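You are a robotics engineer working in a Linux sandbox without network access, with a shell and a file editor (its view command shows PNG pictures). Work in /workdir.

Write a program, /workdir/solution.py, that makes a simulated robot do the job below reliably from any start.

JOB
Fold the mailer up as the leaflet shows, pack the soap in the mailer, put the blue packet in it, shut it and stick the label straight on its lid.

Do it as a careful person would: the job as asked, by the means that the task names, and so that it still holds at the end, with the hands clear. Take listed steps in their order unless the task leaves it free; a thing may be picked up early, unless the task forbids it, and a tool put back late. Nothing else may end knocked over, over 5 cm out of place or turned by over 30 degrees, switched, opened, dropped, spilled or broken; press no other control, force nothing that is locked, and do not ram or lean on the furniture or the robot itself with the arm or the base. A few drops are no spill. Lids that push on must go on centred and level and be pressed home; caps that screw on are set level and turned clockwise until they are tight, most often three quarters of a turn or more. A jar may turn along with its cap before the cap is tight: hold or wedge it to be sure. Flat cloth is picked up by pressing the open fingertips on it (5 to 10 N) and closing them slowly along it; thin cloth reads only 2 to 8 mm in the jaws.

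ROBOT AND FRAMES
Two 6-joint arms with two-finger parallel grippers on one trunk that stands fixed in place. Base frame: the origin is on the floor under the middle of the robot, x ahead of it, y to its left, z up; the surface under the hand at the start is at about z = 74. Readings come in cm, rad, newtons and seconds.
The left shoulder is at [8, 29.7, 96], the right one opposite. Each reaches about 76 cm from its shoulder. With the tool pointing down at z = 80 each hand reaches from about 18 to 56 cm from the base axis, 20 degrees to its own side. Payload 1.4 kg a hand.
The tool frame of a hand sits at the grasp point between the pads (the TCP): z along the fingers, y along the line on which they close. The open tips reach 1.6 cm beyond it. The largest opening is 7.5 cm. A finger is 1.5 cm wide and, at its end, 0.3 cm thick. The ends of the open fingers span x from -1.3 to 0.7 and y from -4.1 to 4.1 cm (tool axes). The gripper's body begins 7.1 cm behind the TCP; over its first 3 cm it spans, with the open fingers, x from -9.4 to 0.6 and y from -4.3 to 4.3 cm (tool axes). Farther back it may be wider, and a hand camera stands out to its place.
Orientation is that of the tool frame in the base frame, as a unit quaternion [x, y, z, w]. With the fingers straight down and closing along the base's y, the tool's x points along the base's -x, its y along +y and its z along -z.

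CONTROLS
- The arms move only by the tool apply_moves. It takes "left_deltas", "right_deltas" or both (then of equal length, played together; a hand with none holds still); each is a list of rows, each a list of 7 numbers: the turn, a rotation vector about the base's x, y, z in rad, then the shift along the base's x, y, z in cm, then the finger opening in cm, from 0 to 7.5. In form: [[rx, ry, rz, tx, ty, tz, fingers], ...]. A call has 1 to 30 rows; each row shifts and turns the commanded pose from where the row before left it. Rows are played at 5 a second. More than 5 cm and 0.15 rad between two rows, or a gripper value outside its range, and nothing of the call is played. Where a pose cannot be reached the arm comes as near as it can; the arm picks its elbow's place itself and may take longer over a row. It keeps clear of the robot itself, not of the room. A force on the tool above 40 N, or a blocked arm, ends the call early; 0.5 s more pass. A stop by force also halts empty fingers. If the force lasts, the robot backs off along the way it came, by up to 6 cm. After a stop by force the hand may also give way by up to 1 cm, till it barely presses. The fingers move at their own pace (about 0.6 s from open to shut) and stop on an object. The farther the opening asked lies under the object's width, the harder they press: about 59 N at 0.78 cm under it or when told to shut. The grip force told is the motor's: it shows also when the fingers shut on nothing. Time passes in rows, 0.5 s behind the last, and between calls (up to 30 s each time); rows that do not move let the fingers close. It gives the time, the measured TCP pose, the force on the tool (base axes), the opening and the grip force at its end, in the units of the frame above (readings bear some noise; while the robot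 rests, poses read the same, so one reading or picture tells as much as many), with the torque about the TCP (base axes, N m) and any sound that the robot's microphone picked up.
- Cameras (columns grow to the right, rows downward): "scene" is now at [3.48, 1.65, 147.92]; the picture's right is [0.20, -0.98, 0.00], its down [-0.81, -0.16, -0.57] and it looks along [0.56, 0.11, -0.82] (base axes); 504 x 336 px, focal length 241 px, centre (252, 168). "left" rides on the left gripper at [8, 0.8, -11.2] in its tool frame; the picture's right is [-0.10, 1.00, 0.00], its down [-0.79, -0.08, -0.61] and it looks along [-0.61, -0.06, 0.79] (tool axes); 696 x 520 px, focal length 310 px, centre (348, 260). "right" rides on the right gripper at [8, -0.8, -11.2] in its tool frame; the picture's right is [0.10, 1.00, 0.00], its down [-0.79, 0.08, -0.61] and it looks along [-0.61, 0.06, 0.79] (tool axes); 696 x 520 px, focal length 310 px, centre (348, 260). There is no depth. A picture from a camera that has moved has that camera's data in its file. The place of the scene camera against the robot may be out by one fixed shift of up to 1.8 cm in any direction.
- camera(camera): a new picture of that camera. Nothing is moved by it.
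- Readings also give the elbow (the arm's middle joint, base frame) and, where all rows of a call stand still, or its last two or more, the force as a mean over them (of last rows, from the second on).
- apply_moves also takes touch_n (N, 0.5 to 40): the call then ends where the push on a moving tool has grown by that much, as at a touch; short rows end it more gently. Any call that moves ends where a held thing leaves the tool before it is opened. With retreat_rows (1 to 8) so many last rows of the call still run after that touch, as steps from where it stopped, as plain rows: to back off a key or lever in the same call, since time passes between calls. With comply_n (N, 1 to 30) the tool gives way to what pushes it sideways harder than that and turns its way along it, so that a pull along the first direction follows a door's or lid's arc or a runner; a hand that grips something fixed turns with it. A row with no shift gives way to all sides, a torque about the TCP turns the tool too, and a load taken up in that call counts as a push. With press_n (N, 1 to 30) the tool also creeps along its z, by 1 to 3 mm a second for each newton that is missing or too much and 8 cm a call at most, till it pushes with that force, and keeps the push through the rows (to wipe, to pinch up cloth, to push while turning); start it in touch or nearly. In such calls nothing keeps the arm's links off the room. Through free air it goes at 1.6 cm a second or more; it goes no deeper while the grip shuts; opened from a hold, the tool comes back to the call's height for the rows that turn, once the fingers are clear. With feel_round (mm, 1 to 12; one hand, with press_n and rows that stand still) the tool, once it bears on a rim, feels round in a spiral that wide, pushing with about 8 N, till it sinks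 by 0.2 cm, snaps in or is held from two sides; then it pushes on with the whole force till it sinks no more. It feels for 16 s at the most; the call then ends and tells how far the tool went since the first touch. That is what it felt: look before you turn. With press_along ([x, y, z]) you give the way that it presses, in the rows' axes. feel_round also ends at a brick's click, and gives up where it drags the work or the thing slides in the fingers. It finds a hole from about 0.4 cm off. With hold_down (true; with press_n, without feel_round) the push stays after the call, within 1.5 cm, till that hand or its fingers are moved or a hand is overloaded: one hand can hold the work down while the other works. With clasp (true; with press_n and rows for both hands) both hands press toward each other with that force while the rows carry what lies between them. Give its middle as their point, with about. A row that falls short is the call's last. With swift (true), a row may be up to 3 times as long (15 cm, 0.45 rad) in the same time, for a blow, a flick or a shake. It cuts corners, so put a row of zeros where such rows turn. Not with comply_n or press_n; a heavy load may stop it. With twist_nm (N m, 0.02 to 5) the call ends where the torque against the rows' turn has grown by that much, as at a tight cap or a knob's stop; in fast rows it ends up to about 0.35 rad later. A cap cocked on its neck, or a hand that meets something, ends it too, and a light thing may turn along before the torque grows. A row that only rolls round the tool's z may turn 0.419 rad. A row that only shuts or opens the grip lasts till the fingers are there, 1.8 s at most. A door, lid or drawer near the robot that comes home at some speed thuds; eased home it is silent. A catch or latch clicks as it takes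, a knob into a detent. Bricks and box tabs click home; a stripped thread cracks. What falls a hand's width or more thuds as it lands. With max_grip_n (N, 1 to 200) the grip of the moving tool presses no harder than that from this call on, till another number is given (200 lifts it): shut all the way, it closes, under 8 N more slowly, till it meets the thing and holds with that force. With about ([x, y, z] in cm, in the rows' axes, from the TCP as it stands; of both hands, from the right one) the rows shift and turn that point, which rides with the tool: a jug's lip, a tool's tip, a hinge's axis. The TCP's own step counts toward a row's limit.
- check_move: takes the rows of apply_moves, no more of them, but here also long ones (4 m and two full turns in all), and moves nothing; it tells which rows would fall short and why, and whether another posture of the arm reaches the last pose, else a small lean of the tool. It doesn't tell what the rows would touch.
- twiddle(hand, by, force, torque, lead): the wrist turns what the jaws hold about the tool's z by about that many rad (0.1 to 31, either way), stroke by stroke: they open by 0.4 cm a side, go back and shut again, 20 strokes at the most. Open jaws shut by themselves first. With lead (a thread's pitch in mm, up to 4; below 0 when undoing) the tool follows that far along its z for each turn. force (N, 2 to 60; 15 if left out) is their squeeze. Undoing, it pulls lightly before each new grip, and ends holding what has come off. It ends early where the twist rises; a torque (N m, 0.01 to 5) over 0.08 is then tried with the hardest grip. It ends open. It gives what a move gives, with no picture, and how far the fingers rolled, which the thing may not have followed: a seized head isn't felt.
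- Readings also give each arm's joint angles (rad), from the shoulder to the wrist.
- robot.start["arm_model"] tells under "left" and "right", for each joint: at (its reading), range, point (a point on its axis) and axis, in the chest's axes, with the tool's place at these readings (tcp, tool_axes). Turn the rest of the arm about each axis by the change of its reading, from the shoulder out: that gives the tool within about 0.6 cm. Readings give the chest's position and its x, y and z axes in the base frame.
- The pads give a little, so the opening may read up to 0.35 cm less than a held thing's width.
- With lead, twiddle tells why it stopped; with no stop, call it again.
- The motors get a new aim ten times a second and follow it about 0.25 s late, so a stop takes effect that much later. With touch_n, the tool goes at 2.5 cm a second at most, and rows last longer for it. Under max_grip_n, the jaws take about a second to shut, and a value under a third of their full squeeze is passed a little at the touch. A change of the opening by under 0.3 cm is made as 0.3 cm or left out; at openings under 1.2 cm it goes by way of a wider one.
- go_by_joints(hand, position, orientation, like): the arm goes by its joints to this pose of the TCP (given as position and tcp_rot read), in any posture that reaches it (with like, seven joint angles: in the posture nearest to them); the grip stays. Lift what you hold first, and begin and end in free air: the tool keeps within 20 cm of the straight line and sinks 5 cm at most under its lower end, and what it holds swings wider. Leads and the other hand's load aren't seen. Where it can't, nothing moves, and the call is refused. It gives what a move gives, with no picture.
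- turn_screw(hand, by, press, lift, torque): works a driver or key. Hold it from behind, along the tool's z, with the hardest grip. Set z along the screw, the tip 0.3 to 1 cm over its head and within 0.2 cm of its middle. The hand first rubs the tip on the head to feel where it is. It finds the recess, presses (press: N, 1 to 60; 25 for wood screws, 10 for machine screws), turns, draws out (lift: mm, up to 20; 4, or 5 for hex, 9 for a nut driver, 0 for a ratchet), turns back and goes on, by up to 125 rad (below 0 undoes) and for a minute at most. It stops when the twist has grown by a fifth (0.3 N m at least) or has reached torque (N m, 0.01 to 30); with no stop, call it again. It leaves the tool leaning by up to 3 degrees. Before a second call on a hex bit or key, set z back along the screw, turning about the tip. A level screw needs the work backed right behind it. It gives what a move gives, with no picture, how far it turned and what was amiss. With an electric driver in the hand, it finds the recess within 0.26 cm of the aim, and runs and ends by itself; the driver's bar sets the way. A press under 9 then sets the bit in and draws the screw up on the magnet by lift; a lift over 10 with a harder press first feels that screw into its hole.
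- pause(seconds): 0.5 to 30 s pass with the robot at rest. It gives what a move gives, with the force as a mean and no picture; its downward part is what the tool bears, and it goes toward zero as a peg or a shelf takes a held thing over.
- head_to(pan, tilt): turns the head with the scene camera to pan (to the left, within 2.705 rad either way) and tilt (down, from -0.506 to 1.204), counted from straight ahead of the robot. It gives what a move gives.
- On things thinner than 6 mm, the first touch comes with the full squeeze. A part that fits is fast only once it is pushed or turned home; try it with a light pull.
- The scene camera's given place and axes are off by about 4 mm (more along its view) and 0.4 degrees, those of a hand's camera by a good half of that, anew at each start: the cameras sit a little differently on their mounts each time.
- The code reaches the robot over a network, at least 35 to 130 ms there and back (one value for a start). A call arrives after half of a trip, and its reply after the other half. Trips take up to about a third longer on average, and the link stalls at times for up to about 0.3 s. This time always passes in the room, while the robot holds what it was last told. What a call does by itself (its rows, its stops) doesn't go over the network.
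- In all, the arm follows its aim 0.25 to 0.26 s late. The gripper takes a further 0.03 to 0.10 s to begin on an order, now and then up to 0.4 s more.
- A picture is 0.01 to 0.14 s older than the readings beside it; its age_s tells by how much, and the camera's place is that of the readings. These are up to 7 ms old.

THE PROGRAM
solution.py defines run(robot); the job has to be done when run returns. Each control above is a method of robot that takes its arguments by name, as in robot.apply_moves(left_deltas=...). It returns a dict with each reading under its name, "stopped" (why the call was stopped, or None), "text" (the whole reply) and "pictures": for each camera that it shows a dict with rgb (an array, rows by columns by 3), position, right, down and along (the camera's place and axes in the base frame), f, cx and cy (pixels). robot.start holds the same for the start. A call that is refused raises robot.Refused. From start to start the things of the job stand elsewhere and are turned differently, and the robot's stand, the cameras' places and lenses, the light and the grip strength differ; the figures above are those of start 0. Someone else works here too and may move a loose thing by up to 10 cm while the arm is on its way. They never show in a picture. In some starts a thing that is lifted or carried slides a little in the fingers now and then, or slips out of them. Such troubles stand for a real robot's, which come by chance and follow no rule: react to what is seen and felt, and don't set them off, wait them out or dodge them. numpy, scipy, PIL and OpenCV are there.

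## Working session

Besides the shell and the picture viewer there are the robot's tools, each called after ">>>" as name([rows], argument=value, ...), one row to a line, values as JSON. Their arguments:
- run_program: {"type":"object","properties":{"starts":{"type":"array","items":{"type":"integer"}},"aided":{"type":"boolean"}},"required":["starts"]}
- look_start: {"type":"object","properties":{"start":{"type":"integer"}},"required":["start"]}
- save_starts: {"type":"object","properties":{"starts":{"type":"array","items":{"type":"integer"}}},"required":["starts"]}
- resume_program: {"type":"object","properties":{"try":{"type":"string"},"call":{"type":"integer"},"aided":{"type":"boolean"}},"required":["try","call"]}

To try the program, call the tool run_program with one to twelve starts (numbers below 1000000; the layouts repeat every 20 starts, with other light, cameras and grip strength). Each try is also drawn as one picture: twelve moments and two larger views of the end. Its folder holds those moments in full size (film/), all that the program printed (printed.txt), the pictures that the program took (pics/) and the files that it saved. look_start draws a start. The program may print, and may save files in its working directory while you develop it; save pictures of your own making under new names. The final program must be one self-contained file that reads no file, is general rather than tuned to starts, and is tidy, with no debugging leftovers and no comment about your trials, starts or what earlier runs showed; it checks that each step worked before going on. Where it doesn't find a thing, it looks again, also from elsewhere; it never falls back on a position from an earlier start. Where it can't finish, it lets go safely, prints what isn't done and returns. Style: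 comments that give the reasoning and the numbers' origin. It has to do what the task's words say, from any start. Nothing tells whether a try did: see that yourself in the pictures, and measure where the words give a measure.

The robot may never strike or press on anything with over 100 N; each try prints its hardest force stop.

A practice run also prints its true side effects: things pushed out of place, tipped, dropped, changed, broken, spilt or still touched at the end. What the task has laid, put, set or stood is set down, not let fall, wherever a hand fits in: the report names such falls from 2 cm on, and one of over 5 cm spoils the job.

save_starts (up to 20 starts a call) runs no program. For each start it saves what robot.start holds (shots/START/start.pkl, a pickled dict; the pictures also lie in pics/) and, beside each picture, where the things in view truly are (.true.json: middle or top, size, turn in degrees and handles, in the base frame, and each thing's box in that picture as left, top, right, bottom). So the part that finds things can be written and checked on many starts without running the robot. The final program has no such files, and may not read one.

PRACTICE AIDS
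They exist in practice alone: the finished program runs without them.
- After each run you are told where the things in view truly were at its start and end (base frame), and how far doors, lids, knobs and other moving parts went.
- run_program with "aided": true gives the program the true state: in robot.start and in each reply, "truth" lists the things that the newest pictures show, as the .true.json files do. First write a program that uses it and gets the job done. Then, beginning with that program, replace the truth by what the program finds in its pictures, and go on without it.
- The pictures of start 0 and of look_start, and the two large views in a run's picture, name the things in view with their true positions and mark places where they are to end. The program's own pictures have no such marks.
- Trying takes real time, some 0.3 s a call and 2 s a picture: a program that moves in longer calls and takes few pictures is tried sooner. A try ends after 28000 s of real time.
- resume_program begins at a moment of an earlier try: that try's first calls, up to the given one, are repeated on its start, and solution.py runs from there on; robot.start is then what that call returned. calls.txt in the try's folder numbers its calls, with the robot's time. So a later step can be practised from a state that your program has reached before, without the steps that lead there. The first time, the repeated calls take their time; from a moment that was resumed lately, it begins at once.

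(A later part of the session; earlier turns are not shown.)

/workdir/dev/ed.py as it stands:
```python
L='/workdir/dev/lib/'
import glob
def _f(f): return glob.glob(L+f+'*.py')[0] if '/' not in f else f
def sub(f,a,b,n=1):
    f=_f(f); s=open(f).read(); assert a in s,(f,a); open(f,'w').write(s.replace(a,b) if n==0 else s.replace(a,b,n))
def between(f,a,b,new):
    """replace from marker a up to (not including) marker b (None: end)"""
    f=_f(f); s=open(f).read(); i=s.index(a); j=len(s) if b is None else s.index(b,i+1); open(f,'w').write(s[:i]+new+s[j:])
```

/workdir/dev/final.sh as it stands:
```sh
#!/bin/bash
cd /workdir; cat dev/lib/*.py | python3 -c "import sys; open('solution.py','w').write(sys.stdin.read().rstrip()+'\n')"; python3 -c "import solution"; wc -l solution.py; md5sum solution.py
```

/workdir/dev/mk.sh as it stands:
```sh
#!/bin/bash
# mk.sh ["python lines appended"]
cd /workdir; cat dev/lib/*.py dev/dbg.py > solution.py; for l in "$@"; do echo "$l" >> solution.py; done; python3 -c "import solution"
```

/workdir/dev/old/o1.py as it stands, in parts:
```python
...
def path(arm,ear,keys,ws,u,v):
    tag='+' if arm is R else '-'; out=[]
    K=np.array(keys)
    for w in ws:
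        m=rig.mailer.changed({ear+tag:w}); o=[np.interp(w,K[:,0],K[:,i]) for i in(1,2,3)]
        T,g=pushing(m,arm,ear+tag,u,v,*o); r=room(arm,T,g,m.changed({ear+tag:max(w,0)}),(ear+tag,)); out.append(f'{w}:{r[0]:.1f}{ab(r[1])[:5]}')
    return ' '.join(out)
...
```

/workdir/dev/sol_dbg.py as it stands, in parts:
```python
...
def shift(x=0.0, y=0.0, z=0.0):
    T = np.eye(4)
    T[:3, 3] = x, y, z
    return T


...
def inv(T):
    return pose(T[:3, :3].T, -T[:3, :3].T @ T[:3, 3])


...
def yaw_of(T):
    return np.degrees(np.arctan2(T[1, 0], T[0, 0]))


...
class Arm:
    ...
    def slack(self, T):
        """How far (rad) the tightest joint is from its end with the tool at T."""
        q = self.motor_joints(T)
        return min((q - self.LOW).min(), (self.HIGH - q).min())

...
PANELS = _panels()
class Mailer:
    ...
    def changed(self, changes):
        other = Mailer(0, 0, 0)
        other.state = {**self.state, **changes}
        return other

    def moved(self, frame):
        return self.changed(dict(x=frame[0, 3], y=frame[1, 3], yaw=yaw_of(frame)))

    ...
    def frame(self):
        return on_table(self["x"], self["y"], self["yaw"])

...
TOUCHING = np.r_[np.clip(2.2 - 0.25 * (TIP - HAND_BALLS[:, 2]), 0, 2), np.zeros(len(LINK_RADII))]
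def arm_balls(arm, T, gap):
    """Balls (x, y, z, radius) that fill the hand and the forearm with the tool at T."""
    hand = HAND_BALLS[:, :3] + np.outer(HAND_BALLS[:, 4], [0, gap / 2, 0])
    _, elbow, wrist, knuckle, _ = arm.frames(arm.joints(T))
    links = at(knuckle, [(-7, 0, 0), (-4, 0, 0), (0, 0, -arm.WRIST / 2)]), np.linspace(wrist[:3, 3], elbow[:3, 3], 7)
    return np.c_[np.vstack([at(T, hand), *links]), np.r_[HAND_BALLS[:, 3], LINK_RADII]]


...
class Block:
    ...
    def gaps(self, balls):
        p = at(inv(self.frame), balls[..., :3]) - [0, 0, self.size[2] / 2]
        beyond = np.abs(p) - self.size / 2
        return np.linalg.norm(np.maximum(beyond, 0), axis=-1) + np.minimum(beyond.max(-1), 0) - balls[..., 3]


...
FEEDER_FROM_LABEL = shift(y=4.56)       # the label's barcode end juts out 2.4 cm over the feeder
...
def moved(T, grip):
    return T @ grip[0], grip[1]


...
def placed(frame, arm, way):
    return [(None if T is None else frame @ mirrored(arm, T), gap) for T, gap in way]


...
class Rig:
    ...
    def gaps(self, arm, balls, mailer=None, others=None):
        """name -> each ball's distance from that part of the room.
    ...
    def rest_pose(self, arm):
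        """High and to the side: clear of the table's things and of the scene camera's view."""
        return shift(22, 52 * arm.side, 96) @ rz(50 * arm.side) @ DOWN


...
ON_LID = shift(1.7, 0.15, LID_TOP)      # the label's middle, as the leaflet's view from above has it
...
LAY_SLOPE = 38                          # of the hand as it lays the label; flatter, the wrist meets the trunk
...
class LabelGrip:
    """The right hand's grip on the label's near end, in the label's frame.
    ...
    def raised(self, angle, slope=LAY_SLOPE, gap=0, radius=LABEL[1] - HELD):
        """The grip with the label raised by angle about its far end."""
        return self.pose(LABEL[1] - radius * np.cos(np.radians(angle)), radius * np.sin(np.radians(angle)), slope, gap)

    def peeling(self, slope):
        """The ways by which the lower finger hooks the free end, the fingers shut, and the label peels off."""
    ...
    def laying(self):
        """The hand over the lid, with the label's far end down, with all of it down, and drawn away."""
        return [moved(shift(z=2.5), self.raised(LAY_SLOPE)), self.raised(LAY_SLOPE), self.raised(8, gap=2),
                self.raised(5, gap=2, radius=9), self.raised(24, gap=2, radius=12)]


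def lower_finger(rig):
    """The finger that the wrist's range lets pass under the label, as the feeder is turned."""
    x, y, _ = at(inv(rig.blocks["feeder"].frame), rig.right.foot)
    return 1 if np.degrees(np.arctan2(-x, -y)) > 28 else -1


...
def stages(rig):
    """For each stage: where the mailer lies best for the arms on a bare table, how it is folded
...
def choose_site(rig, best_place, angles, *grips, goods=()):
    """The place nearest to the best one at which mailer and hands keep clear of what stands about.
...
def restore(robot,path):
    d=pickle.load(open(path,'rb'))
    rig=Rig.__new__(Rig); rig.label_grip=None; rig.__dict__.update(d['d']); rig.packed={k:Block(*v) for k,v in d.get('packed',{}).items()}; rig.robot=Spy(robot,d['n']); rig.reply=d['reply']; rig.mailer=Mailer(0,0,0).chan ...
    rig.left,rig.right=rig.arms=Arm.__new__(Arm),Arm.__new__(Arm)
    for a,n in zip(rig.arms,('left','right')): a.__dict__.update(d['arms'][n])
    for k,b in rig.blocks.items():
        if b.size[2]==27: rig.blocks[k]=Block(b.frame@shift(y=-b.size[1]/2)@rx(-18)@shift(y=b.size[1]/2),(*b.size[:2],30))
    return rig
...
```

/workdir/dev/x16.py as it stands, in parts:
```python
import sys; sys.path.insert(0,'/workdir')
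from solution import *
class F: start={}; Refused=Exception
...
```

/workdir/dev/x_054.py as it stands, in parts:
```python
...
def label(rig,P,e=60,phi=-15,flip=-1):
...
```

>>> run_program(starts=[296,299,133,119,297,131,106], aided=true)

```text
start 296: the program ran to its end; ended at 121 s after 53 calls; force stops 0; side effects: pk label is still touched; picture: runs/122_start296/film.png
truly, at the start (base frame, cm): mailer middle [40.5, -1.2, 74.1], turned 103.0 degrees; soap middle [33.6, 25.2, 74.9], turned 144.0 degrees; mailer inside top [40.1, -1.3, 74.3], turned 103.0 degrees; blue packet middle [44.3, 38.5, 74.8], turned 23.0 degrees; label middle [31.6, -42.2, 81.5], turned -96.0 degrees; mailer right inner wall middle [36.5, 16.2, 74.1], turned to 0.0 degrees (shut 90.0, open 0.0); mailer left back ear middle [35.5, -13.9, 74.1], turned to 0.0 degrees (shut 90.0, open 0.0); mailer left lid wing middle [27.6, -14.5, 74.1], turned to 0.0 degrees (shut 90.0, open 0.0); mailer right wall top middle [37.1, 13.4, 74.1], turned to -0.0 degrees (shut 90.0, open 0.0); mailer back wall middle [32.9, -3.0, 74.1], turned to -0.0 degrees (shut 90.0, open 0.0); mailer lid middle [25.4, -4.7, 74.1], turned to -0.0 degrees (shut 90.0, open 0.0); mailer right outer wall middle [37.8, 10.5, 74.1], turned to -0.0 degrees (shut 90.0, open 0.0); mailer left outer wall middle [43.2, -12.9, 74.1], turned to -0.0 degrees (shut 90.0, open 0.0); mailer right back ear middle [30.5, 8.0, 74.1], turned to 0.0 degrees (shut 90.0, open 0.0); mailer left wall top middle [43.9, -15.8, 74.1], turned to -0.0 degrees (shut 90.0, open 0.0); mailer right front ear middle [45.4, 11.5, 74.1], turned to -0.0 degrees (shut 90.0, open 0.0)
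truly, at the end (base frame, cm): mailer middle [40.5, -1.2, 74.1], turned 103.0 degrees; soap middle [33.6, 25.2, 74.9], turned 144.0 degrees; mailer inside top [40.1, -1.3, 74.3], turned 103.0 degrees; blue packet middle [44.3, 38.5, 74.8], turned 23.0 degrees; label middle [40.9, 3.9, 87.3], turned -91.0 degrees; mailer right outer wall middle [37.8, 10.5, 74.1], turned to -0.0 degrees (shut 90.0, open 0.0); mailer right back ear middle [30.5, 8.0, 74.1], turned to 0.0 degrees (shut 90.0, open 0.0); mailer right wall top middle [37.1, 13.4, 74.1], turned to -0.0 degrees (shut 90.0, open 0.0); mailer back wall middle [32.9, -3.0, 74.1], turned to -0.0 degrees (shut 90.0, open 0.0); mailer right front ear middle [45.4, 11.5, 74.1], turned to -0.0 degrees (shut 90.0, open 0.0); mailer front wall middle [48.1, 0.5, 74.1], turned to 0.0 degrees (shut 90.0, open 0.0); mailer right inner wall middle [36.5, 16.2, 74.1], turned to 0.0 degrees (shut 90.0, open 0.0); mailer right lid wing middle [23.1, 5.2, 74.1], turned to 0.0 degrees (shut 90.0, open 0.0); mailer lid middle [25.4, -4.7, 74.1], turned to -0.0 degrees (shut 90.0, open 0.0); mailer left outer wall middle [43.2, -12.9, 74.1], turned to -0.0 degrees (shut 90.0, open 0.0); mailer left front ear middle [50.5, -10.4, 74.1], turned to -0.0 degrees (shut 90.0, open 0.0)
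truly, parts that move: mailer right inner wall turns from 90 (shut) to 0 (open) degrees: 0 at the start, 0 to 0 on the way, 0 at the end; mailer left back ear turns from 90 (shut) to 0 (open) degrees: 0 at the start, 0 to 0 on the way, 0 at the end; mailer left lid wing turns from 90 (shut) to 0 (open) degrees: 0 at the start, 0 to 0 on the way, 0 at the end; mailer right wall top turns from 90 (shut) to 0 (open) degrees: -0 at the start, -0 to -0 on the way, -0 at the end; mailer back wall turns from 90 (shut) to 0 (open) degrees: -0 at the start, -0 to -0 on the way, -0 at the end; mailer lid turns from 90 (shut) to 0 (open) degrees: -0 at the start, -0 to -0 on the way, -0 at the end; mailer right outer wall turns from 90 (shut) to 0 (open) degrees: -0 at the start, -0 to -0 on the way, -0 at the end; mailer left outer wall turns from 90 (shut) to 0 (open) degrees: -0 at the start, -0 to -0 on the way, -0 at the end

start 299: the program ran to its end; ended at 126 s after 52 calls; force stops 0; side effects: pk label is still touched; picture: runs/122_start299/film.png
truly, at the start (base frame, cm): mailer middle [37.3, -0.4, 74.1], turned -142.0 degrees; soap middle [53.5, 24.1, 74.9], turned 136.0 degrees; mailer inside top [37.6, -0.7, 74.3], turned -142.0 degrees; blue packet middle [31.6, 21.1, 74.8], turned 125.0 degrees; label middle [33.5, -31.4, 81.5], turned -70.0 degrees; mailer right back ear middle [33.1, -13.3, 74.1], turned to 0.0 degrees (shut 90.0, open 0.0); mailer right outer wall middle [27.8, -7.7, 74.1], turned to -0.0 degrees (shut 90.0, open 0.0); mailer right wall top middle [25.5, -9.5, 74.1], turned to -0.0 degrees (shut 90.0, open 0.0); mailer right inner wall middle [23.2, -11.3, 74.1], turned to 0.0 degrees (shut 90.0, open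 0.0); mailer right lid wing middle [38.8, -18.8, 74.1], turned to 0.0 degrees (shut 90.0, open 0.0); mailer back wall middle [42.1, -6.5, 74.1], turned to -0.0 degrees (shut 90.0, open 0.0); mailer right front ear middle [23.8, -1.1, 74.1], turned to -0.0 degrees (shut 90.0, open 0.0); label feeder middle [37.8, -29.9, 77.7], turned -70.0 degrees; mailer front wall middle [32.6, 5.8, 74.1], turned to 0.0 degrees (shut 90.0, open 0.0); mailer lid middle [46.8, -12.6, 74.1], turned to -0.0 degrees (shut 90.0, open 0.0); mailer left front ear middle [41.5, 12.6, 74.1], turned to -0.0 degrees (shut 90.0, open 0.0)
truly, at the end (base frame, cm): mailer middle [37.3, -0.4, 74.1], turned -142.0 degrees; soap middle [53.5, 24.1, 74.9], turned 136.0 degrees; mailer inside top [37.6, -0.7, 74.3], turned -142.0 degrees; blue packet middle [31.6, 21.1, 74.8], turned 125.0 degrees; label middle [41.4, 3.7, 86.9], turned -90.0 degrees; mailer front wall middle [32.6, 5.8, 74.1], turned to 0.0 degrees (shut 90.0, open 0.0); mailer left outer wall middle [46.8, 7.0, 74.1], turned to -0.0 degrees (shut 90.0, open 0.0); mailer left front ear middle [41.5, 12.6, 74.1], turned to -0.0 degrees (shut 90.0, open 0.0); mailer back wall middle [42.1, -6.5, 74.1], turned to -0.0 degrees (shut 90.0, open 0.0); mailer left wall top middle [49.2, 8.8, 74.1], turned to -0.0 degrees (shut 90.0, open 0.0); mailer left back ear middle [50.9, 0.4, 74.1], turned to 0.0 degrees (shut 90.0, open 0.0); mailer left inner wall middle [51.5, 10.6, 74.1], turned to 0.0 degrees (shut 90.0, open 0.0); mailer right front ear middle [23.8, -1.1, 74.1], turned to -0.0 degrees (shut 90.0, open 0.0); mailer right outer wall middle [27.8, -7.7, 74.1], turned to -0.0 degrees (shut 90.0, open 0.0); mailer right back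 ear middle [33.1, -13.3, 74.1], turned to 0.0 degrees (shut 90.0, open 0.0); mailer lid middle [46.8, -12.6, 74.1], turned to -0.0 degrees (shut 90.0, open 0.0)
truly, parts that move: mailer right back ear turns from 90 (shut) to 0 (open) degrees: 0 at the start, 0 to 0 on the way, 0 at the end; mailer right outer wall turns from 90 (shut) to 0 (open) degrees: -0 at the start, -0 to -0 on the way, -0 at the end; mailer right wall top turns from 90 (shut) to 0 (open) degrees: -0 at the start, -0 to -0 on the way, -0 at the end; mailer right inner wall turns from 90 (shut) to 0 (open) degrees: 0 at the start, 0 to 0 on the way, 0 at the end; mailer right lid wing turns from 90 (shut) to 0 (open) degrees: 0 at the start, 0 to 0 on the way, 0 at the end; mailer back wall turns from 90 (shut) to 0 (open) degrees: -0 at the start, -0 to -0 on the way, -0 at the end; mailer right front ear turns from 90 (shut) to 0 (open) degrees: -0 at the start, -0 to -0 on the way, -0 at the end; mailer front wall turns from 90 (shut) to 0 (open) degrees: 0 at the start, 0 to 0 on the way, 0 at the end

start 133: the program ran to its end; ended at 119 s after 53 calls; force stops 0; side effects: pk label is still touched; picture: runs/122_start133/film.png
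truly, at the start (base frame, cm): mailer middle [37.9, 12.6, 74.1], turned -71.0 degrees; soap middle [28.6, 44.7, 74.9], turned -161.0 degrees; mailer inside top [38.2, 12.8, 74.3], turned -71.0 degrees; blue packet middle [45.7, 39.8, 74.8], turned -179.0 degrees; label middle [32.6, -28.8, 81.5], turned -79.0 degrees; mailer left inner wall middle [31.9, 29.5, 74.1], turned to -0.0 degrees (shut 90.0, open 0.0); mailer left wall top middle [32.9, 26.8, 74.1], turned to -0.0 degrees (shut 90.0, open 0.0); mailer right front ear middle [34.3, -0.5, 74.1], turned to -0.0 degrees (shut 90.0, open 0.0); mailer left outer wall middle [33.9, 23.9, 74.1], turned to -0.0 degrees (shut 90.0, open 0.0); mailer left back ear middle [41.4, 25.7, 74.1], turned to 0.0 degrees (shut 90.0, open 0.0); mailer front wall middle [30.5, 10.1, 74.1], turned to 0.0 degrees (shut 90.0, open 0.0); mailer left front ear middle [26.9, 20.7, 74.1], turned to -0.0 degrees (shut 90.0, open 0.0); mailer right outer wall middle [41.8, 1.3, 74.1], turned to -0.0 degrees (shut 90.0, open 0.0); mailer right wall top middle [42.8, -1.5, 74.1], turned to -0.0 degrees (shut 90.0, open 0.0); mailer right inner wall middle [43.8, -4.3, 74.1], turned to 0.0 degrees (shut 90.0, open 0.0); mailer left lid wing middle [49.2, 27.3, 74.1], turned to 0.0 degrees (shut 90.0, open 0.0)
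truly, at the end (base frame, cm): mailer middle [37.9, 12.6, 74.1], turned -71.0 degrees; soap middle [28.6, 44.7, 74.9], turned -161.0 degrees; mailer inside top [38.2, 12.8, 74.3], turned -71.0 degrees; blue packet middle [45.7, 39.8, 74.8], turned -179.0 degrees; label middle [40.2, 4.8, 87.3], turned -90.0 degrees; mailer right outer wall middle [41.8, 1.3, 74.1], turned to -0.0 degrees (shut 90.0, open 0.0); mailer right front ear middle [34.3, -0.5, 74.1], turned to -0.0 degrees (shut 90.0, open 0.0); mailer front wall middle [30.5, 10.1, 74.1], turned to 0.0 degrees (shut 90.0, open 0.0); mailer right wall top middle [42.8, -1.5, 74.1], turned to -0.0 degrees (shut 90.0, open 0.0); mailer right inner wall middle [43.8, -4.3, 74.1], turned to 0.0 degrees (shut 90.0, open 0.0); mailer right back ear middle [48.8, 4.6, 74.1], turned to 0.0 degrees (shut 90.0, open 0.0); mailer back wall middle [45.2, 15.2, 74.1], turned to -0.0 degrees (shut 90.0, open 0.0); mailer right lid wing middle [55.8, 8.2, 74.1], turned to 0.0 degrees (shut 90.0, open 0.0); mailer left front ear middle [26.9, 20.7, 74.1], turned to -0.0 degrees (shut 90.0, open 0.0); mailer left outer wall middle [33.9, 23.9, 74.1], turned to -0.0 degrees (shut 90.0, open 0.0); mailer lid middle [52.4, 17.7, 74.1], turned to -0.0 degrees (shut 90.0, open 0.0)
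truly, parts that move: mailer left inner wall turns from 90 (shut) to 0 (open) degrees: -0 at the start, -0 to -0 on the way, -0 at the end; mailer left wall top turns from 90 (shut) to 0 (open) degrees: -0 at the start, -0 to -0 on the way, -0 at the end; mailer right front ear turns from 90 (shut) to 0 (open) degrees: -0 at the start, -0 to -0 on the way, -0 at the end; mailer left outer wall turns from 90 (shut) to 0 (open) degrees: -0 at the start, -0 to -0 on the way, -0 at the end; mailer left back ear turns from 90 (shut) to 0 (open) degrees: 0 at the start, 0 to 0 on the way, 0 at the end; mailer front wall turns from 90 (shut) to 0 (open) degrees: 0 at the start, 0 to 0 on the way, 0 at the end; mailer left front ear turns from 90 (shut) to 0 (open) degrees: -0 at the start, -0 to -0 on the way, -0 at the end; mailer right outer wall turns from 90 (shut) to 0 (open) degrees: -0 at the start, -0 to -0 on the way, -0 at the end

start 119: the program ran to its end; ended at 122 s after 52 calls; force stops 0; side effects: pk label is still touched; picture: runs/122_start119/film.png
truly, at the start (base frame, cm): mailer middle [37.3, -0.3, 74.1], turned -142.0 degrees; soap middle [53.5, 24.1, 74.9], turned 136.0 degrees; mailer inside top [37.6, -0.7, 74.3], turned -142.0 degrees; blue packet middle [31.6, 21.1, 74.8], turned 125.0 degrees; label middle [33.5, -31.4, 81.5], turned -70.0 degrees; mailer right wall top middle [25.5, -9.5, 74.1], turned to -0.0 degrees (shut 90.0, open 0.0); mailer right outer wall middle [27.8, -7.7, 74.1], turned to -0.0 degrees (shut 90.0, open 0.0); mailer right inner wall middle [23.2, -11.3, 74.1], turned to 0.0 degrees (shut 90.0, open 0.0); mailer front wall middle [32.6, 5.8, 74.1], turned to 0.0 degrees (shut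 90.0, open 0.0); mailer right front ear middle [23.8, -1.1, 74.1], turned to -0.0 degrees (shut 90.0, open 0.0); mailer right back ear middle [33.1, -13.3, 74.1], turned to 0.0 degrees (shut 90.0, open 0.0); mailer left front ear middle [41.5, 12.6, 74.1], turned to -0.0 degrees (shut 90.0, open 0.0); mailer back wall middle [42.1, -6.5, 74.1], turned to -0.0 degrees (shut 90.0, open 0.0); mailer left outer wall middle [46.8, 7.0, 74.1], turned to -0.0 degrees (shut 90.0, open 0.0); mailer right lid wing middle [38.8, -18.8, 74.1], turned to 0.0 degrees (shut 90.0, open 0.0); mailer left wall top middle [49.2, 8.8, 74.1], turned to -0.0 degrees (shut 90.0, open 0.0)
truly, at the end (base frame, cm): mailer middle [37.3, -0.3, 74.1], turned -142.0 degrees; soap middle [53.5, 24.1, 74.9], turned 136.0 degrees; mailer inside top [37.6, -0.7, 74.3], turned -142.0 degrees; blue packet middle [31.6, 21.1, 74.8], turned 125.0 degrees; label middle [41.5, 3.7, 87.0], turned -92.0 degrees; mailer front wall middle [32.6, 5.8, 74.1], turned to 0.0 degrees (shut 90.0, open 0.0); mailer left outer wall middle [46.8, 7.0, 74.1], turned to -0.0 degrees (shut 90.0, open 0.0); mailer left front ear middle [41.5, 12.6, 74.1], turned to -0.0 degrees (shut 90.0, open 0.0); mailer back wall middle [42.1, -6.5, 74.1], turned to -0.0 degrees (shut 90.0, open 0.0); mailer left wall top middle [49.2, 8.8, 74.1], turned to -0.0 degrees (shut 90.0, open 0.0); mailer left back ear middle [50.9, 0.5, 74.1], turned to 0.0 degrees (shut 90.0, open 0.0); mailer left inner wall middle [51.5, 10.6, 74.1], turned to 0.0 degrees (shut 90.0, open 0.0); mailer right front ear middle [23.8, -1.1, 74.1], turned to -0.0 degrees (shut 90.0, open 0.0); mailer right outer wall middle [27.8, -7.7, 74.1], turned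 to -0.0 degrees (shut 90.0, open 0.0); mailer right back ear middle [33.1, -13.3, 74.1], turned to 0.0 degrees (shut 90.0, open 0.0); mailer lid middle [46.8, -12.6, 74.1], turned to -0.0 degrees (shut 90.0, open 0.0)
truly, parts that move: mailer right wall top turns from 90 (shut) to 0 (open) degrees: -0 at the start, -0 to -0 on the way, -0 at the end; mailer right outer wall turns from 90 (shut) to 0 (open) degrees: -0 at the start, -0 to -0 on the way, -0 at the end; mailer right inner wall turns from 90 (shut) to 0 (open) degrees: 0 at the start, 0 to 0 on the way, 0 at the end; mailer front wall turns from 90 (shut) to 0 (open) degrees: 0 at the start, 0 to 0 on the way, 0 at the end; mailer right front ear turns from 90 (shut) to 0 (open) degrees: -0 at the start, -0 to -0 on the way, -0 at the end; mailer right back ear turns from 90 (shut) to 0 (open) degrees: 0 at the start, 0 to 0 on the way, 0 at the end; mailer left front ear turns from 90 (shut) to 0 (open) degrees: -0 at the start, -0 to -0 on the way, -0 at the end; mailer back wall turns from 90 (shut) to 0 (open) degrees: -0 at the start, -0 to -0 on the way, -0 at the end

start 297: the program ran to its end; ended at 120 s after 52 calls; force stops 0; side effects: pk label is still touched; picture: runs/122_start297/film.png
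truly, at the start (base frame, cm): mailer middle [29.0, 12.2, 74.1], turned -71.0 degrees; soap middle [48.9, 42.1, 74.9], turned -27.0 degrees; mailer inside top [29.4, 12.4, 74.3], turned -71.0 degrees; blue packet middle [38.9, 35.6, 74.8], turned -82.0 degrees; label middle [36.7, -18.1, 81.5], turned -58.0 degrees; mailer right front ear middle [25.4, -0.8, 74.1], turned to -0.0 degrees (shut 90.0, open 0.0); mailer right outer wall middle [32.9, 0.9, 74.1], turned to -0.0 degrees (shut 90.0, open 0.0); mailer right wall top middle [33.8, -1.9, 74.1], turned to -0.0 degrees (shut 90.0, open 0.0); mailer right inner wall middle [34.8, -4.7, 74.1], turned to 0.0 degrees (shut 90.0, open 0.0); mailer front wall middle [21.7, 9.8, 74.1], turned to 0.0 degrees (shut 90.0, open 0.0); mailer right back ear middle [39.9, 4.1, 74.1], turned to 0.0 degrees (shut 90.0, open 0.0); mailer left lid wing middle [40.5, 26.8, 74.1], turned to 0.0 degrees (shut 90.0, open 0.0); mailer left back ear middle [32.7, 25.3, 74.1], turned to 0.0 degrees (shut 90.0, open 0.0); mailer left inner wall middle [23.3, 29.2, 74.1], turned to -0.0 degrees (shut 90.0, open 0.0); label feeder middle [40.6, -15.7, 77.7], turned -58.0 degrees; mailer left wall top middle [24.2, 26.4, 74.1], turned to -0.0 degrees (shut 90.0, open 0.0)
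truly, at the end (base frame, cm): mailer middle [29.0, 12.2, 74.1], turned -71.0 degrees; soap middle [48.9, 42.1, 74.9], turned -27.0 degrees; mailer inside top [29.4, 12.4, 74.3], turned -71.0 degrees; label middle [39.6, 8.5, 87.1], turned -90.0 degrees; mailer right back ear middle [39.9, 4.1, 74.1], turned to 0.0 degrees (shut 90.0, open 0.0); mailer back wall middle [36.4, 14.8, 74.1], turned to -0.0 degrees (shut 90.0, open 0.0); mailer right outer wall middle [32.9, 0.9, 74.1], turned to -0.0 degrees (shut 90.0, open 0.0); mailer right lid wing middle [47.0, 7.6, 74.1], turned to 0.0 degrees (shut 90.0, open 0.0); mailer lid middle [43.6, 17.2, 74.1], turned to -0.0 degrees (shut 90.0, open 0.0); mailer right wall top middle [33.8, -1.9, 74.1], turned to -0.0 degrees (shut 90.0, open 0.0); mailer right inner wall middle [34.8, -4.7, 74.1], turned to 0.0 degrees (shut 90.0, open 0.0); mailer right front ear middle [25.4, -0.8, 74.1], turned to -0.0 degrees (shut 90.0, open 0.0); mailer front wall middle [21.7, 9.8, 74.1], turned to 0.0 degrees (shut 90.0, open 0.0); mailer left back ear middle [32.7, 25.3, 74.1], turned to 0.0 degrees (shut 90.0, open 0.0); mailer tuck flap middle [50.5, 19.5, 74.1], turned to -0.0 degrees (shut 90.0, open 0.0); mailer left outer wall middle [25.2, 23.6, 74.1], turned to -0.0 degrees (shut 90.0, open 0.0)
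truly, parts that move: mailer right front ear turns from 90 (shut) to 0 (open) degrees: -0 at the start, -0 to -0 on the way, -0 at the end; mailer right outer wall turns from 90 (shut) to 0 (open) degrees: -0 at the start, -0 to -0 on the way, -0 at the end; mailer right wall top turns from 90 (shut) to 0 (open) degrees: -0 at the start, -0 to -0 on the way, -0 at the end; mailer right inner wall turns from 90 (shut) to 0 (open) degrees: 0 at the start, 0 to 0 on the way, 0 at the end; mailer front wall turns from 90 (shut) to 0 (open) degrees: 0 at the start, 0 to 0 on the way, 0 at the end; mailer right back ear turns from 90 (shut) to 0 (open) degrees: 0 at the start, 0 to 0 on the way, 0 at the end; mailer left lid wing turns from 90 (shut) to 0 (open) degrees: 0 at the start, 0 to 0 on the way, 0 at the end; mailer left back ear turns from 90 (shut) to 0 (open) degrees: 0 at the start, 0 to 0 on the way, 0 at the end

start 131: the program ran to its end; ended at 106 s after 52 calls; force stops 0; side effects: pk label is still touched; picture: runs/122_start131/film.png
truly, at the start (base frame, cm): mailer middle [41.8, -10.1, 74.1], turned -33.0 degrees; soap middle [51.7, 29.8, 74.9], turned 121.0 degrees; mailer inside top [42.0, -9.8, 74.3], turned -33.0 degrees; blue packet middle [29.4, 7.4, 74.8], turned 67.0 degrees; label middle [36.6, -40.2, 81.5], turned -60.0 degrees; mailer left front ear middle [28.2, -10.3, 74.1], turned to -0.0 degrees (shut 90.0, open 0.0); mailer front wall middle [37.5, -16.6, 74.1], turned to 0.0 degrees (shut 90.0, open 0.0); mailer left outer wall middle [31.7, -3.5, 74.1], turned to -0.0 degrees (shut 90.0, open 0.0); mailer left wall top middle [29.2, -1.9, 74.1], turned to -0.0 degrees (shut 90.0, open 0.0);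 mailer left inner wall middle [26.8, -0.3, 74.1], turned to -0.0 degrees (shut 90.0, open 0.0); mailer left back ear middle [36.6, 2.5, 74.1], turned to 0.0 degrees (shut 90.0, open 0.0); mailer right front ear middle [46.9, -22.7, 74.1], turned to -0.0 degrees (shut 90.0, open 0.0); mailer left lid wing middle [41.8, 8.4, 74.1], turned to 0.0 degrees (shut 90.0, open 0.0); mailer back wall middle [46.1, -3.6, 74.1], turned to -0.0 degrees (shut 90.0, open 0.0); mailer right outer wall middle [51.8, -16.7, 74.1], turned to -0.0 degrees (shut 90.0, open 0.0); label feeder middle [40.6, -37.9, 77.7], turned -60.0 degrees
truly, at the end (base frame, cm): mailer middle [41.8, -10.1, 74.1], turned -33.0 degrees; soap middle [51.7, 29.8, 74.9], turned 121.0 degrees; mailer inside top [42.0, -9.8, 74.3], turned -33.0 degrees; blue packet middle [29.4, 7.4, 74.8], turned 67.0 degrees; label middle [42.1, -3.7, 87.3], turned -86.0 degrees; mailer back wall middle [46.1, -3.6, 74.1], turned to -0.0 degrees (shut 90.0, open 0.0); mailer left back ear middle [36.6, 2.5, 74.1], turned to 0.0 degrees (shut 90.0, open 0.0); mailer left outer wall middle [31.7, -3.5, 74.1], turned to -0.0 degrees (shut 90.0, open 0.0); mailer left wall top middle [29.2, -1.9, 74.1], turned to -0.0 degrees (shut 90.0, open 0.0); mailer front wall middle [37.5, -16.6, 74.1], turned to 0.0 degrees (shut 90.0, open 0.0); mailer left front ear middle [28.2, -10.3, 74.1], turned to -0.0 degrees (shut 90.0, open 0.0); mailer left inner wall middle [26.8, -0.3, 74.1], turned to -0.0 degrees (shut 90.0, open 0.0); mailer left lid wing middle [41.8, 8.4, 74.1], turned to 0.0 degrees (shut 90.0, open 0.0); mailer lid middle [50.3, 2.8, 74.1], turned to -0.0 degrees (shut 90.0, open 0.0); mailer right back ear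 middle [55.3, -9.9, 74.1], turned to 0.0 degrees (shut 90.0, open 0.0); mailer right outer wall middle [51.8, -16.7, 74.1], turned to -0.0 degrees (shut 90.0, open 0.0)
truly, parts that move: mailer left front ear turns from 90 (shut) to 0 (open) degrees: -0 at the start, -0 to -0 on the way, -0 at the end; mailer front wall turns from 90 (shut) to 0 (open) degrees: 0 at the start, 0 to 0 on the way, 0 at the end; mailer left outer wall turns from 90 (shut) to 0 (open) degrees: -0 at the start, -0 to -0 on the way, -0 at the end; mailer left wall top turns from 90 (shut) to 0 (open) degrees: -0 at the start, -0 to -0 on the way, -0 at the end; mailer left inner wall turns from 90 (shut) to 0 (open) degrees: -0 at the start, -0 to -0 on the way, -0 at the end; mailer left back ear turns from 90 (shut) to 0 (open) degrees: 0 at the start, 0 to 0 on the way, 0 at the end; mailer right front ear turns from 90 (shut) to 0 (open) degrees: -0 at the start, -0 to -0 on the way, -0 at the end; mailer left lid wing turns from 90 (shut) to 0 (open) degrees: 0 at the start, 0 to 0 on the way, 0 at the end

start 106: the program ran to its end; ended at 112 s after 53 calls; force stops 0; side effects: pk label is still touched; picture: runs/122_start106/film.png
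truly, at the start (base frame, cm): mailer middle [41.2, -10.7, 74.1], turned 129.0 degrees; soap middle [40.1, 23.2, 74.9], turned -146.0 degrees; mailer inside top [40.9, -11.0, 74.3], turned 129.0 degrees; blue packet middle [48.3, 36.2, 74.8], turned -116.0 degrees; label middle [56.8, -36.5, 81.5], turned -128.0 degrees; mailer right front ear middle [40.0, 2.8, 74.1], turned to -0.0 degrees (shut 90.0, open 0.0); mailer right inner wall middle [29.9, 3.1, 74.1], turned to 0.0 degrees (shut 90.0, open 0.0); mailer right wall top middle [31.7, 0.9, 74.1], turned to -0.0 degrees (shut 90.0, open 0.0); mailer right lid wing middle [22.8, -12.7, 74.1], turned to 0.0 degrees (shut 90.0, open 0.0); mailer right back ear middle [28.2, -6.9, 74.1], turned to 0.0 degrees (shut 90.0, open 0.0); mailer right outer wall middle [33.6, -1.4, 74.1], turned to -0.0 degrees (shut 90.0, open 0.0); mailer lid middle [29.2, -20.5, 74.1], turned to -0.0 degrees (shut 90.0, open 0.0); mailer back wall middle [35.1, -15.7, 74.1], turned to -0.0 degrees (shut 90.0, open 0.0); mailer tuck flap middle [23.6, -25.1, 74.1], turned to -0.0 degrees (shut 90.0, open 0.0); mailer front wall middle [47.2, -5.8, 74.1], turned to 0.0 degrees (shut 90.0, open 0.0); mailer left lid wing middle [35.6, -28.4, 74.1], turned to 0.0 degrees (shut 90.0, open 0.0)
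truly, at the end (base frame, cm): mailer middle [41.2, -10.7, 74.1], turned 129.0 degrees; soap middle [40.1, 23.2, 74.9], turned -146.0 degrees; blue packet middle [48.3, 36.2, 74.8], turned -116.0 degrees; label middle [39.7, 4.1, 87.0], turned -90.0 degrees; mailer right front ear middle [40.0, 2.8, 74.1], turned to -0.0 degrees (shut 90.0, open 0.0); mailer right wall top middle [31.7, 0.9, 74.1], turned to -0.0 degrees (shut 90.0, open 0.0); mailer right outer wall middle [33.6, -1.4, 74.1], turned to -0.0 degrees (shut 90.0, open 0.0); mailer right inner wall middle [29.9, 3.1, 74.1], turned to 0.0 degrees (shut 90.0, open 0.0); mailer front wall middle [47.2, -5.8, 74.1], turned to 0.0 degrees (shut 90.0, open 0.0); mailer right back ear middle [28.2, -6.9, 74.1], turned to 0.0 degrees (shut 90.0, open 0.0); mailer back wall middle [35.1, -15.7, 74.1], turned to -0.0 degrees (shut 90.0, open 0.0); mailer right lid wing middle [22.8, -12.7, 74.1], turned to 0.0 degrees (shut 90.0, open 0.0); mailer left front ear middle [54.2, -14.6, 74.1], turned to -0.0 degrees (shut 90.0, open 0.0); mailer lid middle [29.2, -20.5, 74.1], turned to -0.0 degrees (shut 90.0, open 0.0); mailer left outer wall middle [48.8, -20.0, 74.1], turned to -0.0 degrees (shut 90.0, open 0.0); mailer left back ear middle [42.4, -24.3, 74.1], turned to 0.0 degrees (shut 90.0, open 0.0)
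truly, parts that move: mailer right front ear turns from 90 (shut) to 0 (open) degrees: -0 at the start, -0 to -0 on the way, -0 at the end; mailer right inner wall turns from 90 (shut) to 0 (open) degrees: 0 at the start, 0 to 0 on the way, 0 at the end; mailer right wall top turns from 90 (shut) to 0 (open) degrees: -0 at the start, -0 to -0 on the way, -0 at the end; mailer right lid wing turns from 90 (shut) to 0 (open) degrees: 0 at the start, 0 to 0 on the way, 0 at the end; mailer right back ear turns from 90 (shut) to 0 (open) degrees: 0 at the start, 0 to 0 on the way, 0 at the end; mailer right outer wall turns from 90 (shut) to 0 (open) degrees: -0 at the start, -0 to -0 on the way, -0 at the end; mailer lid turns from 90 (shut) to 0 (open) degrees: -0 at the start, -0 to -0 on the way, -0 at the end; mailer back wall turns from 90 (shut) to 0 (open) degrees: -0 at the start, -0 to -0 on the way, -0 at the end
```

```bash
cd /workdir && cp dev/solution_117.py solution.py; for d in runs/122_*; do echo == $d; grep -E "peel_label:(2[3-9])|pinch_label|HELD|GRIP|!!" $d/log.txt | cut -c1-130; done
```

```text
== runs/122_start106
   !! right trunk -1.6 calibrate:10 follow
92 peel_label:25 move R e-0.4,0.1,-0.1 | label=56.9,-36.5,82.1,-128,0
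94 peel_label:26 move R | label=57.2,-36.8,82.6,-129,3
98 peel_label:29 move R | label=56,-36,87.8,-128,58
GRIP skew -15 finger -1
HELD label middle in grip frame [ 0.14 -0.73 -1.02]
== runs/122_start119
98 peel_label:25 move R | label=33.6,-31.4,82.2,-70,0
100 peel_label:26 move R e0.4,0.0,0.1 | label=34.2,-31.2,82.7,-70,0
104 peel_label:29 move R | label=32,-32,87.4,-71,71
GRIP skew -15 finger -1
HELD label middle in grip frame [ 0.63  0.65 -0.05]
== runs/122_start131
84 peel_label:25 move R | label=36.7,-40.2,82,-60,0
86 peel_label:26 move R | label=37.1,-39.9,82.6,-60,0
90 peel_label:29 move R | label=35.7,-40.9,87.5,-60,61
GRIP skew 25 finger 1
HELD label middle in grip frame [ 0.1   0.36 -0.11]
== runs/122_start133
99 peel_label:25 move R e-0.5,-0.1,-0.1 | label=32.7,-28.7,82.1,-79,0
101 peel_label:26 move R | label=33.1,-28.7,82.7,-78,0
105 peel_label:29 move R | label=31.2,-29,87.4,-79,66
GRIP skew -15 finger -1
HELD label middle in grip frame [-0.54 -0.48 -0.51]
== runs/122_start296
98 peel_label:25 move R e-0.5,0.0,-0.3 | label=31.7,-42.2,82.1,-96,0
100 peel_label:26 move R | label=32.3,-42.3,82.7,-96,0
104 peel_label:29 move R | label=30.1,-42,87.4,-96,67
GRIP skew -15 finger -1
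HELD label middle in grip frame [ 0.37  0.17 -0.18]
== runs/122_start297
104 peel_label:25 move R e-0.1,-0.2,-0.5 | label=36.8,-18,82,-58,0
107 peel_label:26 move R | label=37.2,-17.8,82.6,-58,0
110 peel_label:29 move R | label=35.5,-18.6,87.5,-58,62
GRIP skew -15 finger -1
HELD label middle in grip frame [-0.21  0.63  0.23]
== runs/122_start299
102 peel_label:25 move R | label=33.6,-31.4,82.2,-70,0
104 peel_label:26 move R | label=34.2,-31.2,82.7,-70,0
108 peel_label:29 move R | label=31.9,-31.9,87.3,-70,71
GRIP skew -15 finger -1
HELD label middle in grip frame [ 0.75  0.56 -0.03]
```

```bash
cd /workdir && dev/mk.sh && cp solution.py dev/sol_dbg.py && cp dev/solution_117.py solution.py && sed -i "s#sys.path.insert(0,'/workdir')#sys.path.insert(0,'/workdir/dev')#; s/from solution import/from sol_dbg import/" dev/x16.py && python3 dev/x16.py; grep -h "SITES\|BLOCKS" runs/122_start297/log.txt; for d in runs/122_*; do grep -ho "shut=[^ ]*" $d/log.txt; done; grep -n "^TRUNK\|TOUCHING" dev/lib/*.py
```

```text
{'lift': (30, 13, -52), 'walls': (30, 13, -87), 'ears-': (38, 16, -90), 'ears+': (42, 24, -98), 'side+': (38, 18, -70), 'side-': (39, 6, -90), 'pack': (39, 8, -52), 'flaps': (31, 4, -86), 'wing': (37, 10, -94), 'shut': (38, 10, -90)}
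feeder [ 39.15 -15.32  74.  ] -59.99999999999999 mailer 38.442070833807605 10.066373737188405 -90.73687583294118 -1
38.8 9.5 -91 [(np.float64(0.37), 15, 75, np.float64(0.9), 'feeder0', np.float64(0.4), 'trunk3'), (np.float64(0.37), 15, 70, np.float64(0.9), 'feeder0', np.float64(0.4), 'trunk3')]
39.3 9.3 -91 [(np.float64(0.85), 15, 75, np.float64(0.9), 'feeder0', np.float64(0.8), 'trunk3'), (np.float64(0.85), 15, 70, np.float64(0.9), 'feeder0', np.float64(0.8), 'trunk3')]
39 12 -91 [(np.float64(-0.08), 5, 75, np.float64(1.0), 'feeder0', np.float64(-0.1), 'trunk3'), (np.float64(-0.08), 5, 70, np.float64(1.0), 'feeder0', np.float64(-0.1), 'trunk3')]
42 9.5 -91 [(np.float64(1.37), -5, 60, np.float64(1.4), 'feeder0', np.float64(2.2), 'trunk3'), (np.float64(1.36), -15, 55, np.float64(1.4), 'slack0', np.float64(2.1), 'trunk3')]
36 9.5 -91 [(np.float64(-2.08), -5, 75, np.float64(1.0), 'feeder0', np.float64(-2.1), 'trunk3'), (np.float64(-2.08), -5, 70, np.float64(1.0), 'feeder0', np.float64(-2.1), 'trunk3')]
39 9.5 -97 [(np.float64(0.43), 5, 75, np.float64(1.0), 'feeder0', np.float64(0.4), 'trunk3'), (np.float64(0.43), 5, 70, np.float64(1.0), 'feeder0', np.float64(0.4), 'trunk3')]
39 9.5 -85 [(np.float64(0.27), 25, 75, np.float64(0.7), 'feeder0', np.float64(0.3), 'slack0'), (np.float64(0.27), 25, 70, np.float64(0.8), 'feeder0', np.float64(0.3), 'slack0')]
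SITES lift=30,15,-52 walls=28,13,-87 ears-=38,16,-90 ears+=45,16,-106 side+=37,18,-70 side-=39,6,-90 pack=41,8,-52 flaps=31,4,-86 wing=37,10,-94 shut=38,10,-90
BLOCKS feeder=39,-15,-54/12x12x8 soap=48,42,152/8x5x2 packet=38,35,96/6x4x2 thing 1=69,4,-89/43x27x30 thing 2=38,67,-159/27x16x6
shut=40,6,-90
shut=40,6,-90
shut=41,-2,-86
shut=40,6,-90
shut=40,6,-90
shut=38,10,-90
shut=40,6,-90
dev/lib/d_room.py:23:TOUCHING = np.r_[np.clip(2.2 - 0.25 * (TIP - HAND_BALLS[:, 2]), 0, 2), np.zeros(len(LINK_RADII))]
dev/lib/d_room.py:74:TRUNK = Block(shift(6, 0, 83.3), (20, 80, 6))       # the plate that carries the arms
dev/lib/e_rig.py:197:                    allowance = TOUCHING if name in PANELS or name == "table" else -0.8 * (name in self.blocks)
```

```bash
cd /workdir && python3 - <<'EOF'
import sys; sys.path.insert(0,'/workdir/dev')
from ed import sub
sub('g_','''        """The hand over the lid, with the label's far end down, with all of it down, and drawn away."""
        return [moved(shift(z=2.5), self.raised(LAY_SLOPE)), self.raised(LAY_SLOPE), self.raised(8, gap=2),
                self.raised(5, gap=2, radius=9), self.raised(24, gap=2, radius=12)]
''','''        """The hand over the lid, with the label's far end down, with all of it down, and drawn away.

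        It steepens as it draws away, so that the wrist comes no nearer to the trunk.
        """
        return [moved(shift(z=2.5), self.raised(LAY_SLOPE)), self.raised(LAY_SLOPE), self.raised(8, gap=2),
                self.raised(5, LAY_SLOPE + 8, 2, radius=9), self.raised(24, LAY_SLOPE + 8, 2, radius=12)]
''')
EOF
cp dev/sol_dbg.py dev/sol_old.py; dev/mk.sh && cp solution.py dev/sol_dbg.py && cp dev/solution_117.py solution.py && cat > dev/x21.py <<'EOF'
import sys,importlib; sys.path.insert(0,'/workdir/dev')
globals().update(vars(importlib.import_module(sys.argv[1])))
class F: start={}; Refused=Exception
import glob
def rooms(rig,way):
    right=rig.right; others=arm_balls(rig.left,rig.rest_pose(rig.left),0); R=[]
    for k,(T,g) in enumerate(way):
        R.append((10*right.slack(T)-.8,f'slack{k}'))
        for name,gap in rig.gaps(right,arm_balls(right,T,g),rig.mailer,others).items():
            al=TOUCHING if name in PANELS or name=='table' else -0.8*(name in rig.blocks)
            R.append(((gap+al).min(),f'{name}{k}'))
    return min(R)
def best(rig):
    right=rig.right; lid=rig.mailer.frame@ON_LID; label=rig.blocks['feeder'].frame@inv(FEEDER_FROM_LABEL); out=[]
    for skew in range(-15,46,10):
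        grip=LabelGrip(lower_finger(rig),lower_finger(rig)*skew); b=rooms(rig,placed(lid,right,grip.laying()))
        for slope in range(45,76,5):
            hook,_,peel=grip.peeling(slope); out.append(min(rooms(rig,placed(label@shift(z=7.5),right,[hook[0],peel[-1]])),b))
    r=max(out); return f'{r[0]:.1f} {r[1]}'
seen={}
for f in sorted(glob.glob('/workdir/runs/0[89]*/keep_13.pkl')+glob.glob('/workdir/runs/1*/keep_13.pkl')): seen[int(re.search(r'start(\d+)',f)[1])%20]=f
for k,f in sorted(seen.items()):
    rig=restore(F,f); site=choose_site(rig,*stages(rig)['shut']); m=rig.mailer.moved(site); out=[]
    for dx in (0,-1.5,-3):
        rig.mailer=m.changed(dict(x=m['x']+dx)); out.append(best(rig))
    print(k,np.round([site[0,3],site[1,3],yaw_of(site)]),' | '.join(out),flush=True)
EOF
(python3 dev/x21.py sol_old > v/old.txt &  python3 dev/x21.py sol_dbg > v/new.txt; wait); paste -d'#' v/old.txt v/new.txt | column -t -s'#'
```

```text
bash: column: command not found
```

```bash
cd /workdir && cat v/old.txt; echo; cat v/new.txt
```

```text
0 [ 40.   6. -90.] 1.4 trunk3 | 0.5 slack4 | -0.4 trunk3
1 [ 40.   6. -90.] 1.4 trunk3 | 0.1 slack4 | -0.4 trunk3
2 [ 40.   6. -90.] 1.4 trunk3 | -0.0 trunk3 | -0.4 slack4
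3 [ 40.   6. -90.] 1.4 trunk3 | -0.0 slack4 | -0.4 trunk3
4 [ 40.   6. -90.] 1.4 trunk3 | 0.2 slack4 | -0.4 trunk3
5 [ 40.   6. -90.] 1.4 trunk3 | 0.2 slack4 | -0.4 trunk3
6 [ 40.   6. -90.] 1.4 trunk3 | 0.1 slack4 | -0.4 trunk3
7 [ 40.   6. -90.] 1.4 trunk3 | 0.5 slack4 | -0.4 trunk3
8 [ 40.   6. -90.] 1.4 trunk3 | 0.6 slack4 | -0.4 trunk3
9 [ 40.   6. -90.] 0.9 slack4 | 0.7 slack4 | -0.4 trunk3
10 [ 40.   6. -90.] 1.4 trunk3 | -0.0 trunk3 | -0.4 trunk3
11 [ 41.  -2. -86.] 0.7 trunk3 | -0.2 trunk3 | -0.8 trunk3
12 [ 40.   6. -90.] 1.4 trunk3 | 0.7 slack4 | -0.4 trunk3
13 [ 40.   6. -90.] 0.9 feeder0 | 0.4 slack4 | -0.4 trunk3
14 [ 40.   6. -90.] 1.4 trunk3 | 0.5 slack4 | -0.4 trunk3
15 [ 40.   6. -90.] 1.4 trunk3 | 0.2 slack4 | -0.4 trunk3
16 [ 40.   6. -90.] 0.9 feeder0 | 0.4 slack4 | -0.4 trunk3
17 [ 38.  10. -90.] -0.5 trunk3 | -1.8 trunk3 | -2.6 trunk3
18 [ 40.   6. -90.] 1.4 trunk3 | 0.1 slack4 | -0.4 trunk3
19 [ 40.   6. -90.] 0.9 trunk0 | 0.6 slack4 | -0.4 trunk3

0 [ 40.   6. -90.] 2.2 feeder0 | 2.1 feeder0 | 0.9 trunk3
1 [ 40.   6. -90.] 1.8 feeder0 | 1.8 feeder0 | 0.9 trunk3
2 [ 40.   6. -90.] 2.2 feeder0 | 2.1 feeder0 | 0.9 trunk3
3 [ 40.   6. -90.] 2.2 feeder0 | 2.1 feeder0 | 0.9 trunk3
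4 [ 40.   6. -90.] 2.1 slack0 | 2.1 slack0 | 0.9 trunk3
5 [ 40.   6. -90.] 2.2 feeder0 | 2.1 feeder0 | 0.9 trunk3
6 [ 40.   6. -90.] 2.2 feeder0 | 2.1 feeder0 | 0.9 trunk3
7 [ 40.   6. -90.] 2.2 feeder0 | 2.1 feeder0 | 0.9 trunk3
8 [ 40.   6. -90.] 2.1 feeder0 | 2.1 feeder0 | 0.9 trunk3
9 [ 40.   6. -90.] 0.9 slack0 | 0.9 slack0 | 0.9 trunk3
10 [ 40.   6. -90.] 2.1 feeder0 | 2.1 feeder0 | 0.9 trunk3
11 [ 39.  -2. -82.] 0.8 slack1 | 0.8 slack1 | 0.1 trunk2
12 [ 40.   6. -90.] 2.1 feeder0 | 2.1 feeder0 | 0.9 trunk3
13 [ 40.   6. -90.] 1.1 feeder0 | 1.1 feeder0 | 0.9 trunk3
14 [ 40.   6. -90.] 2.2 feeder0 | 2.1 feeder0 | 0.9 trunk3
15 [ 40.   6. -90.] 2.2 feeder0 | 2.1 feeder0 | 0.9 trunk3
16 [ 40.   6. -90.] 0.9 feeder0 | 0.9 feeder0 | 0.9 trunk3
17 [ 38.  10. -90.] 1.4 feeder0 | 0.4 trunk3 | -0.7 trunk3
18 [ 40.   6. -90.] 2.2 feeder0 | 2.1 feeder0 | 0.9 trunk3
19 [ 40.   6. -90.] 1.0 feeder0 | 1.0 feeder0 | 0.9 trunk3
```

```bash
cd /workdir && dev/final.sh && diff dev/solution_117.py solution.py; awk 'length>120' solution.py | wc -l; cp solution.py dev/solution_123.py; rm -rf dev/lib_123; cp -r dev/lib dev/lib_123
```

```text
2537 solution.py
00909d362c6adccaf3b5911aa78444ba  solution.py
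2176c2176,2177
< HELD = 1.4                              # how much of its length is between the pads
---
> FREE = 2.4                              # how much of its length juts out over the feeder's edge
> HELD = 1.4                              # how much of it is between the pads
2195,2197c2196,2198
<     def raised(self, angle, slope=LAY_SLOPE, gap=0, radius=LABEL[1] - HELD):
<         """The grip with the label raised by angle about its far end."""
<         return self.pose(LABEL[1] - radius * np.cos(np.radians(angle)), radius * np.sin(np.radians(angle)), slope, gap)
---
>     def raised(self, angle, slope=LAY_SLOPE, gap=0, radius=LABEL[1] - HELD, pivot=LABEL[1]):
>         """The grip with the label raised by angle about its far end, or about another pivot."""
>         return self.pose(pivot - radius * np.cos(np.radians(angle)), radius * np.sin(np.radians(angle)), slope, gap)
2203a2205,2206
>         # The stiff free end swings up about the feeder's edge as the fingers shut, and jams between
>         # them unless they follow it. The hand's own lag makes up the last 15 degrees.
2205c2208,2209
<                 [self.pose(HELD, 0.2, slope, max(less, 0)) for less in np.arange(gap - 1, -4, -1)],
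---
>                 [self.raised(t * (slope - 15), slope, (1 - t) * gap, FREE - HELD, FREE)
>                  for t in np.minimum(np.arange(1, 10) / 6, 1)],
2210c2214,2217
<         """The hand over the lid, with the label's far end down, with all of it down, and drawn away."""
---
>         """The hand over the lid, with the label's far end down, with all of it down, and drawn away.
> 
>         It steepens as it draws away, so that the wrist comes no nearer to the trunk.
>         """
2212c2219
<                 self.raised(5, gap=2, radius=9), self.raised(24, gap=2, radius=12)]
---
>                 self.raised(5, LAY_SLOPE + 8, 2, radius=9), self.raised(24, LAY_SLOPE + 8, 2, radius=12)]
2247a2255,2256
>     if right.gap > 0.2:
>         raise Failed("the label's end is jammed between the fingers")
0
```

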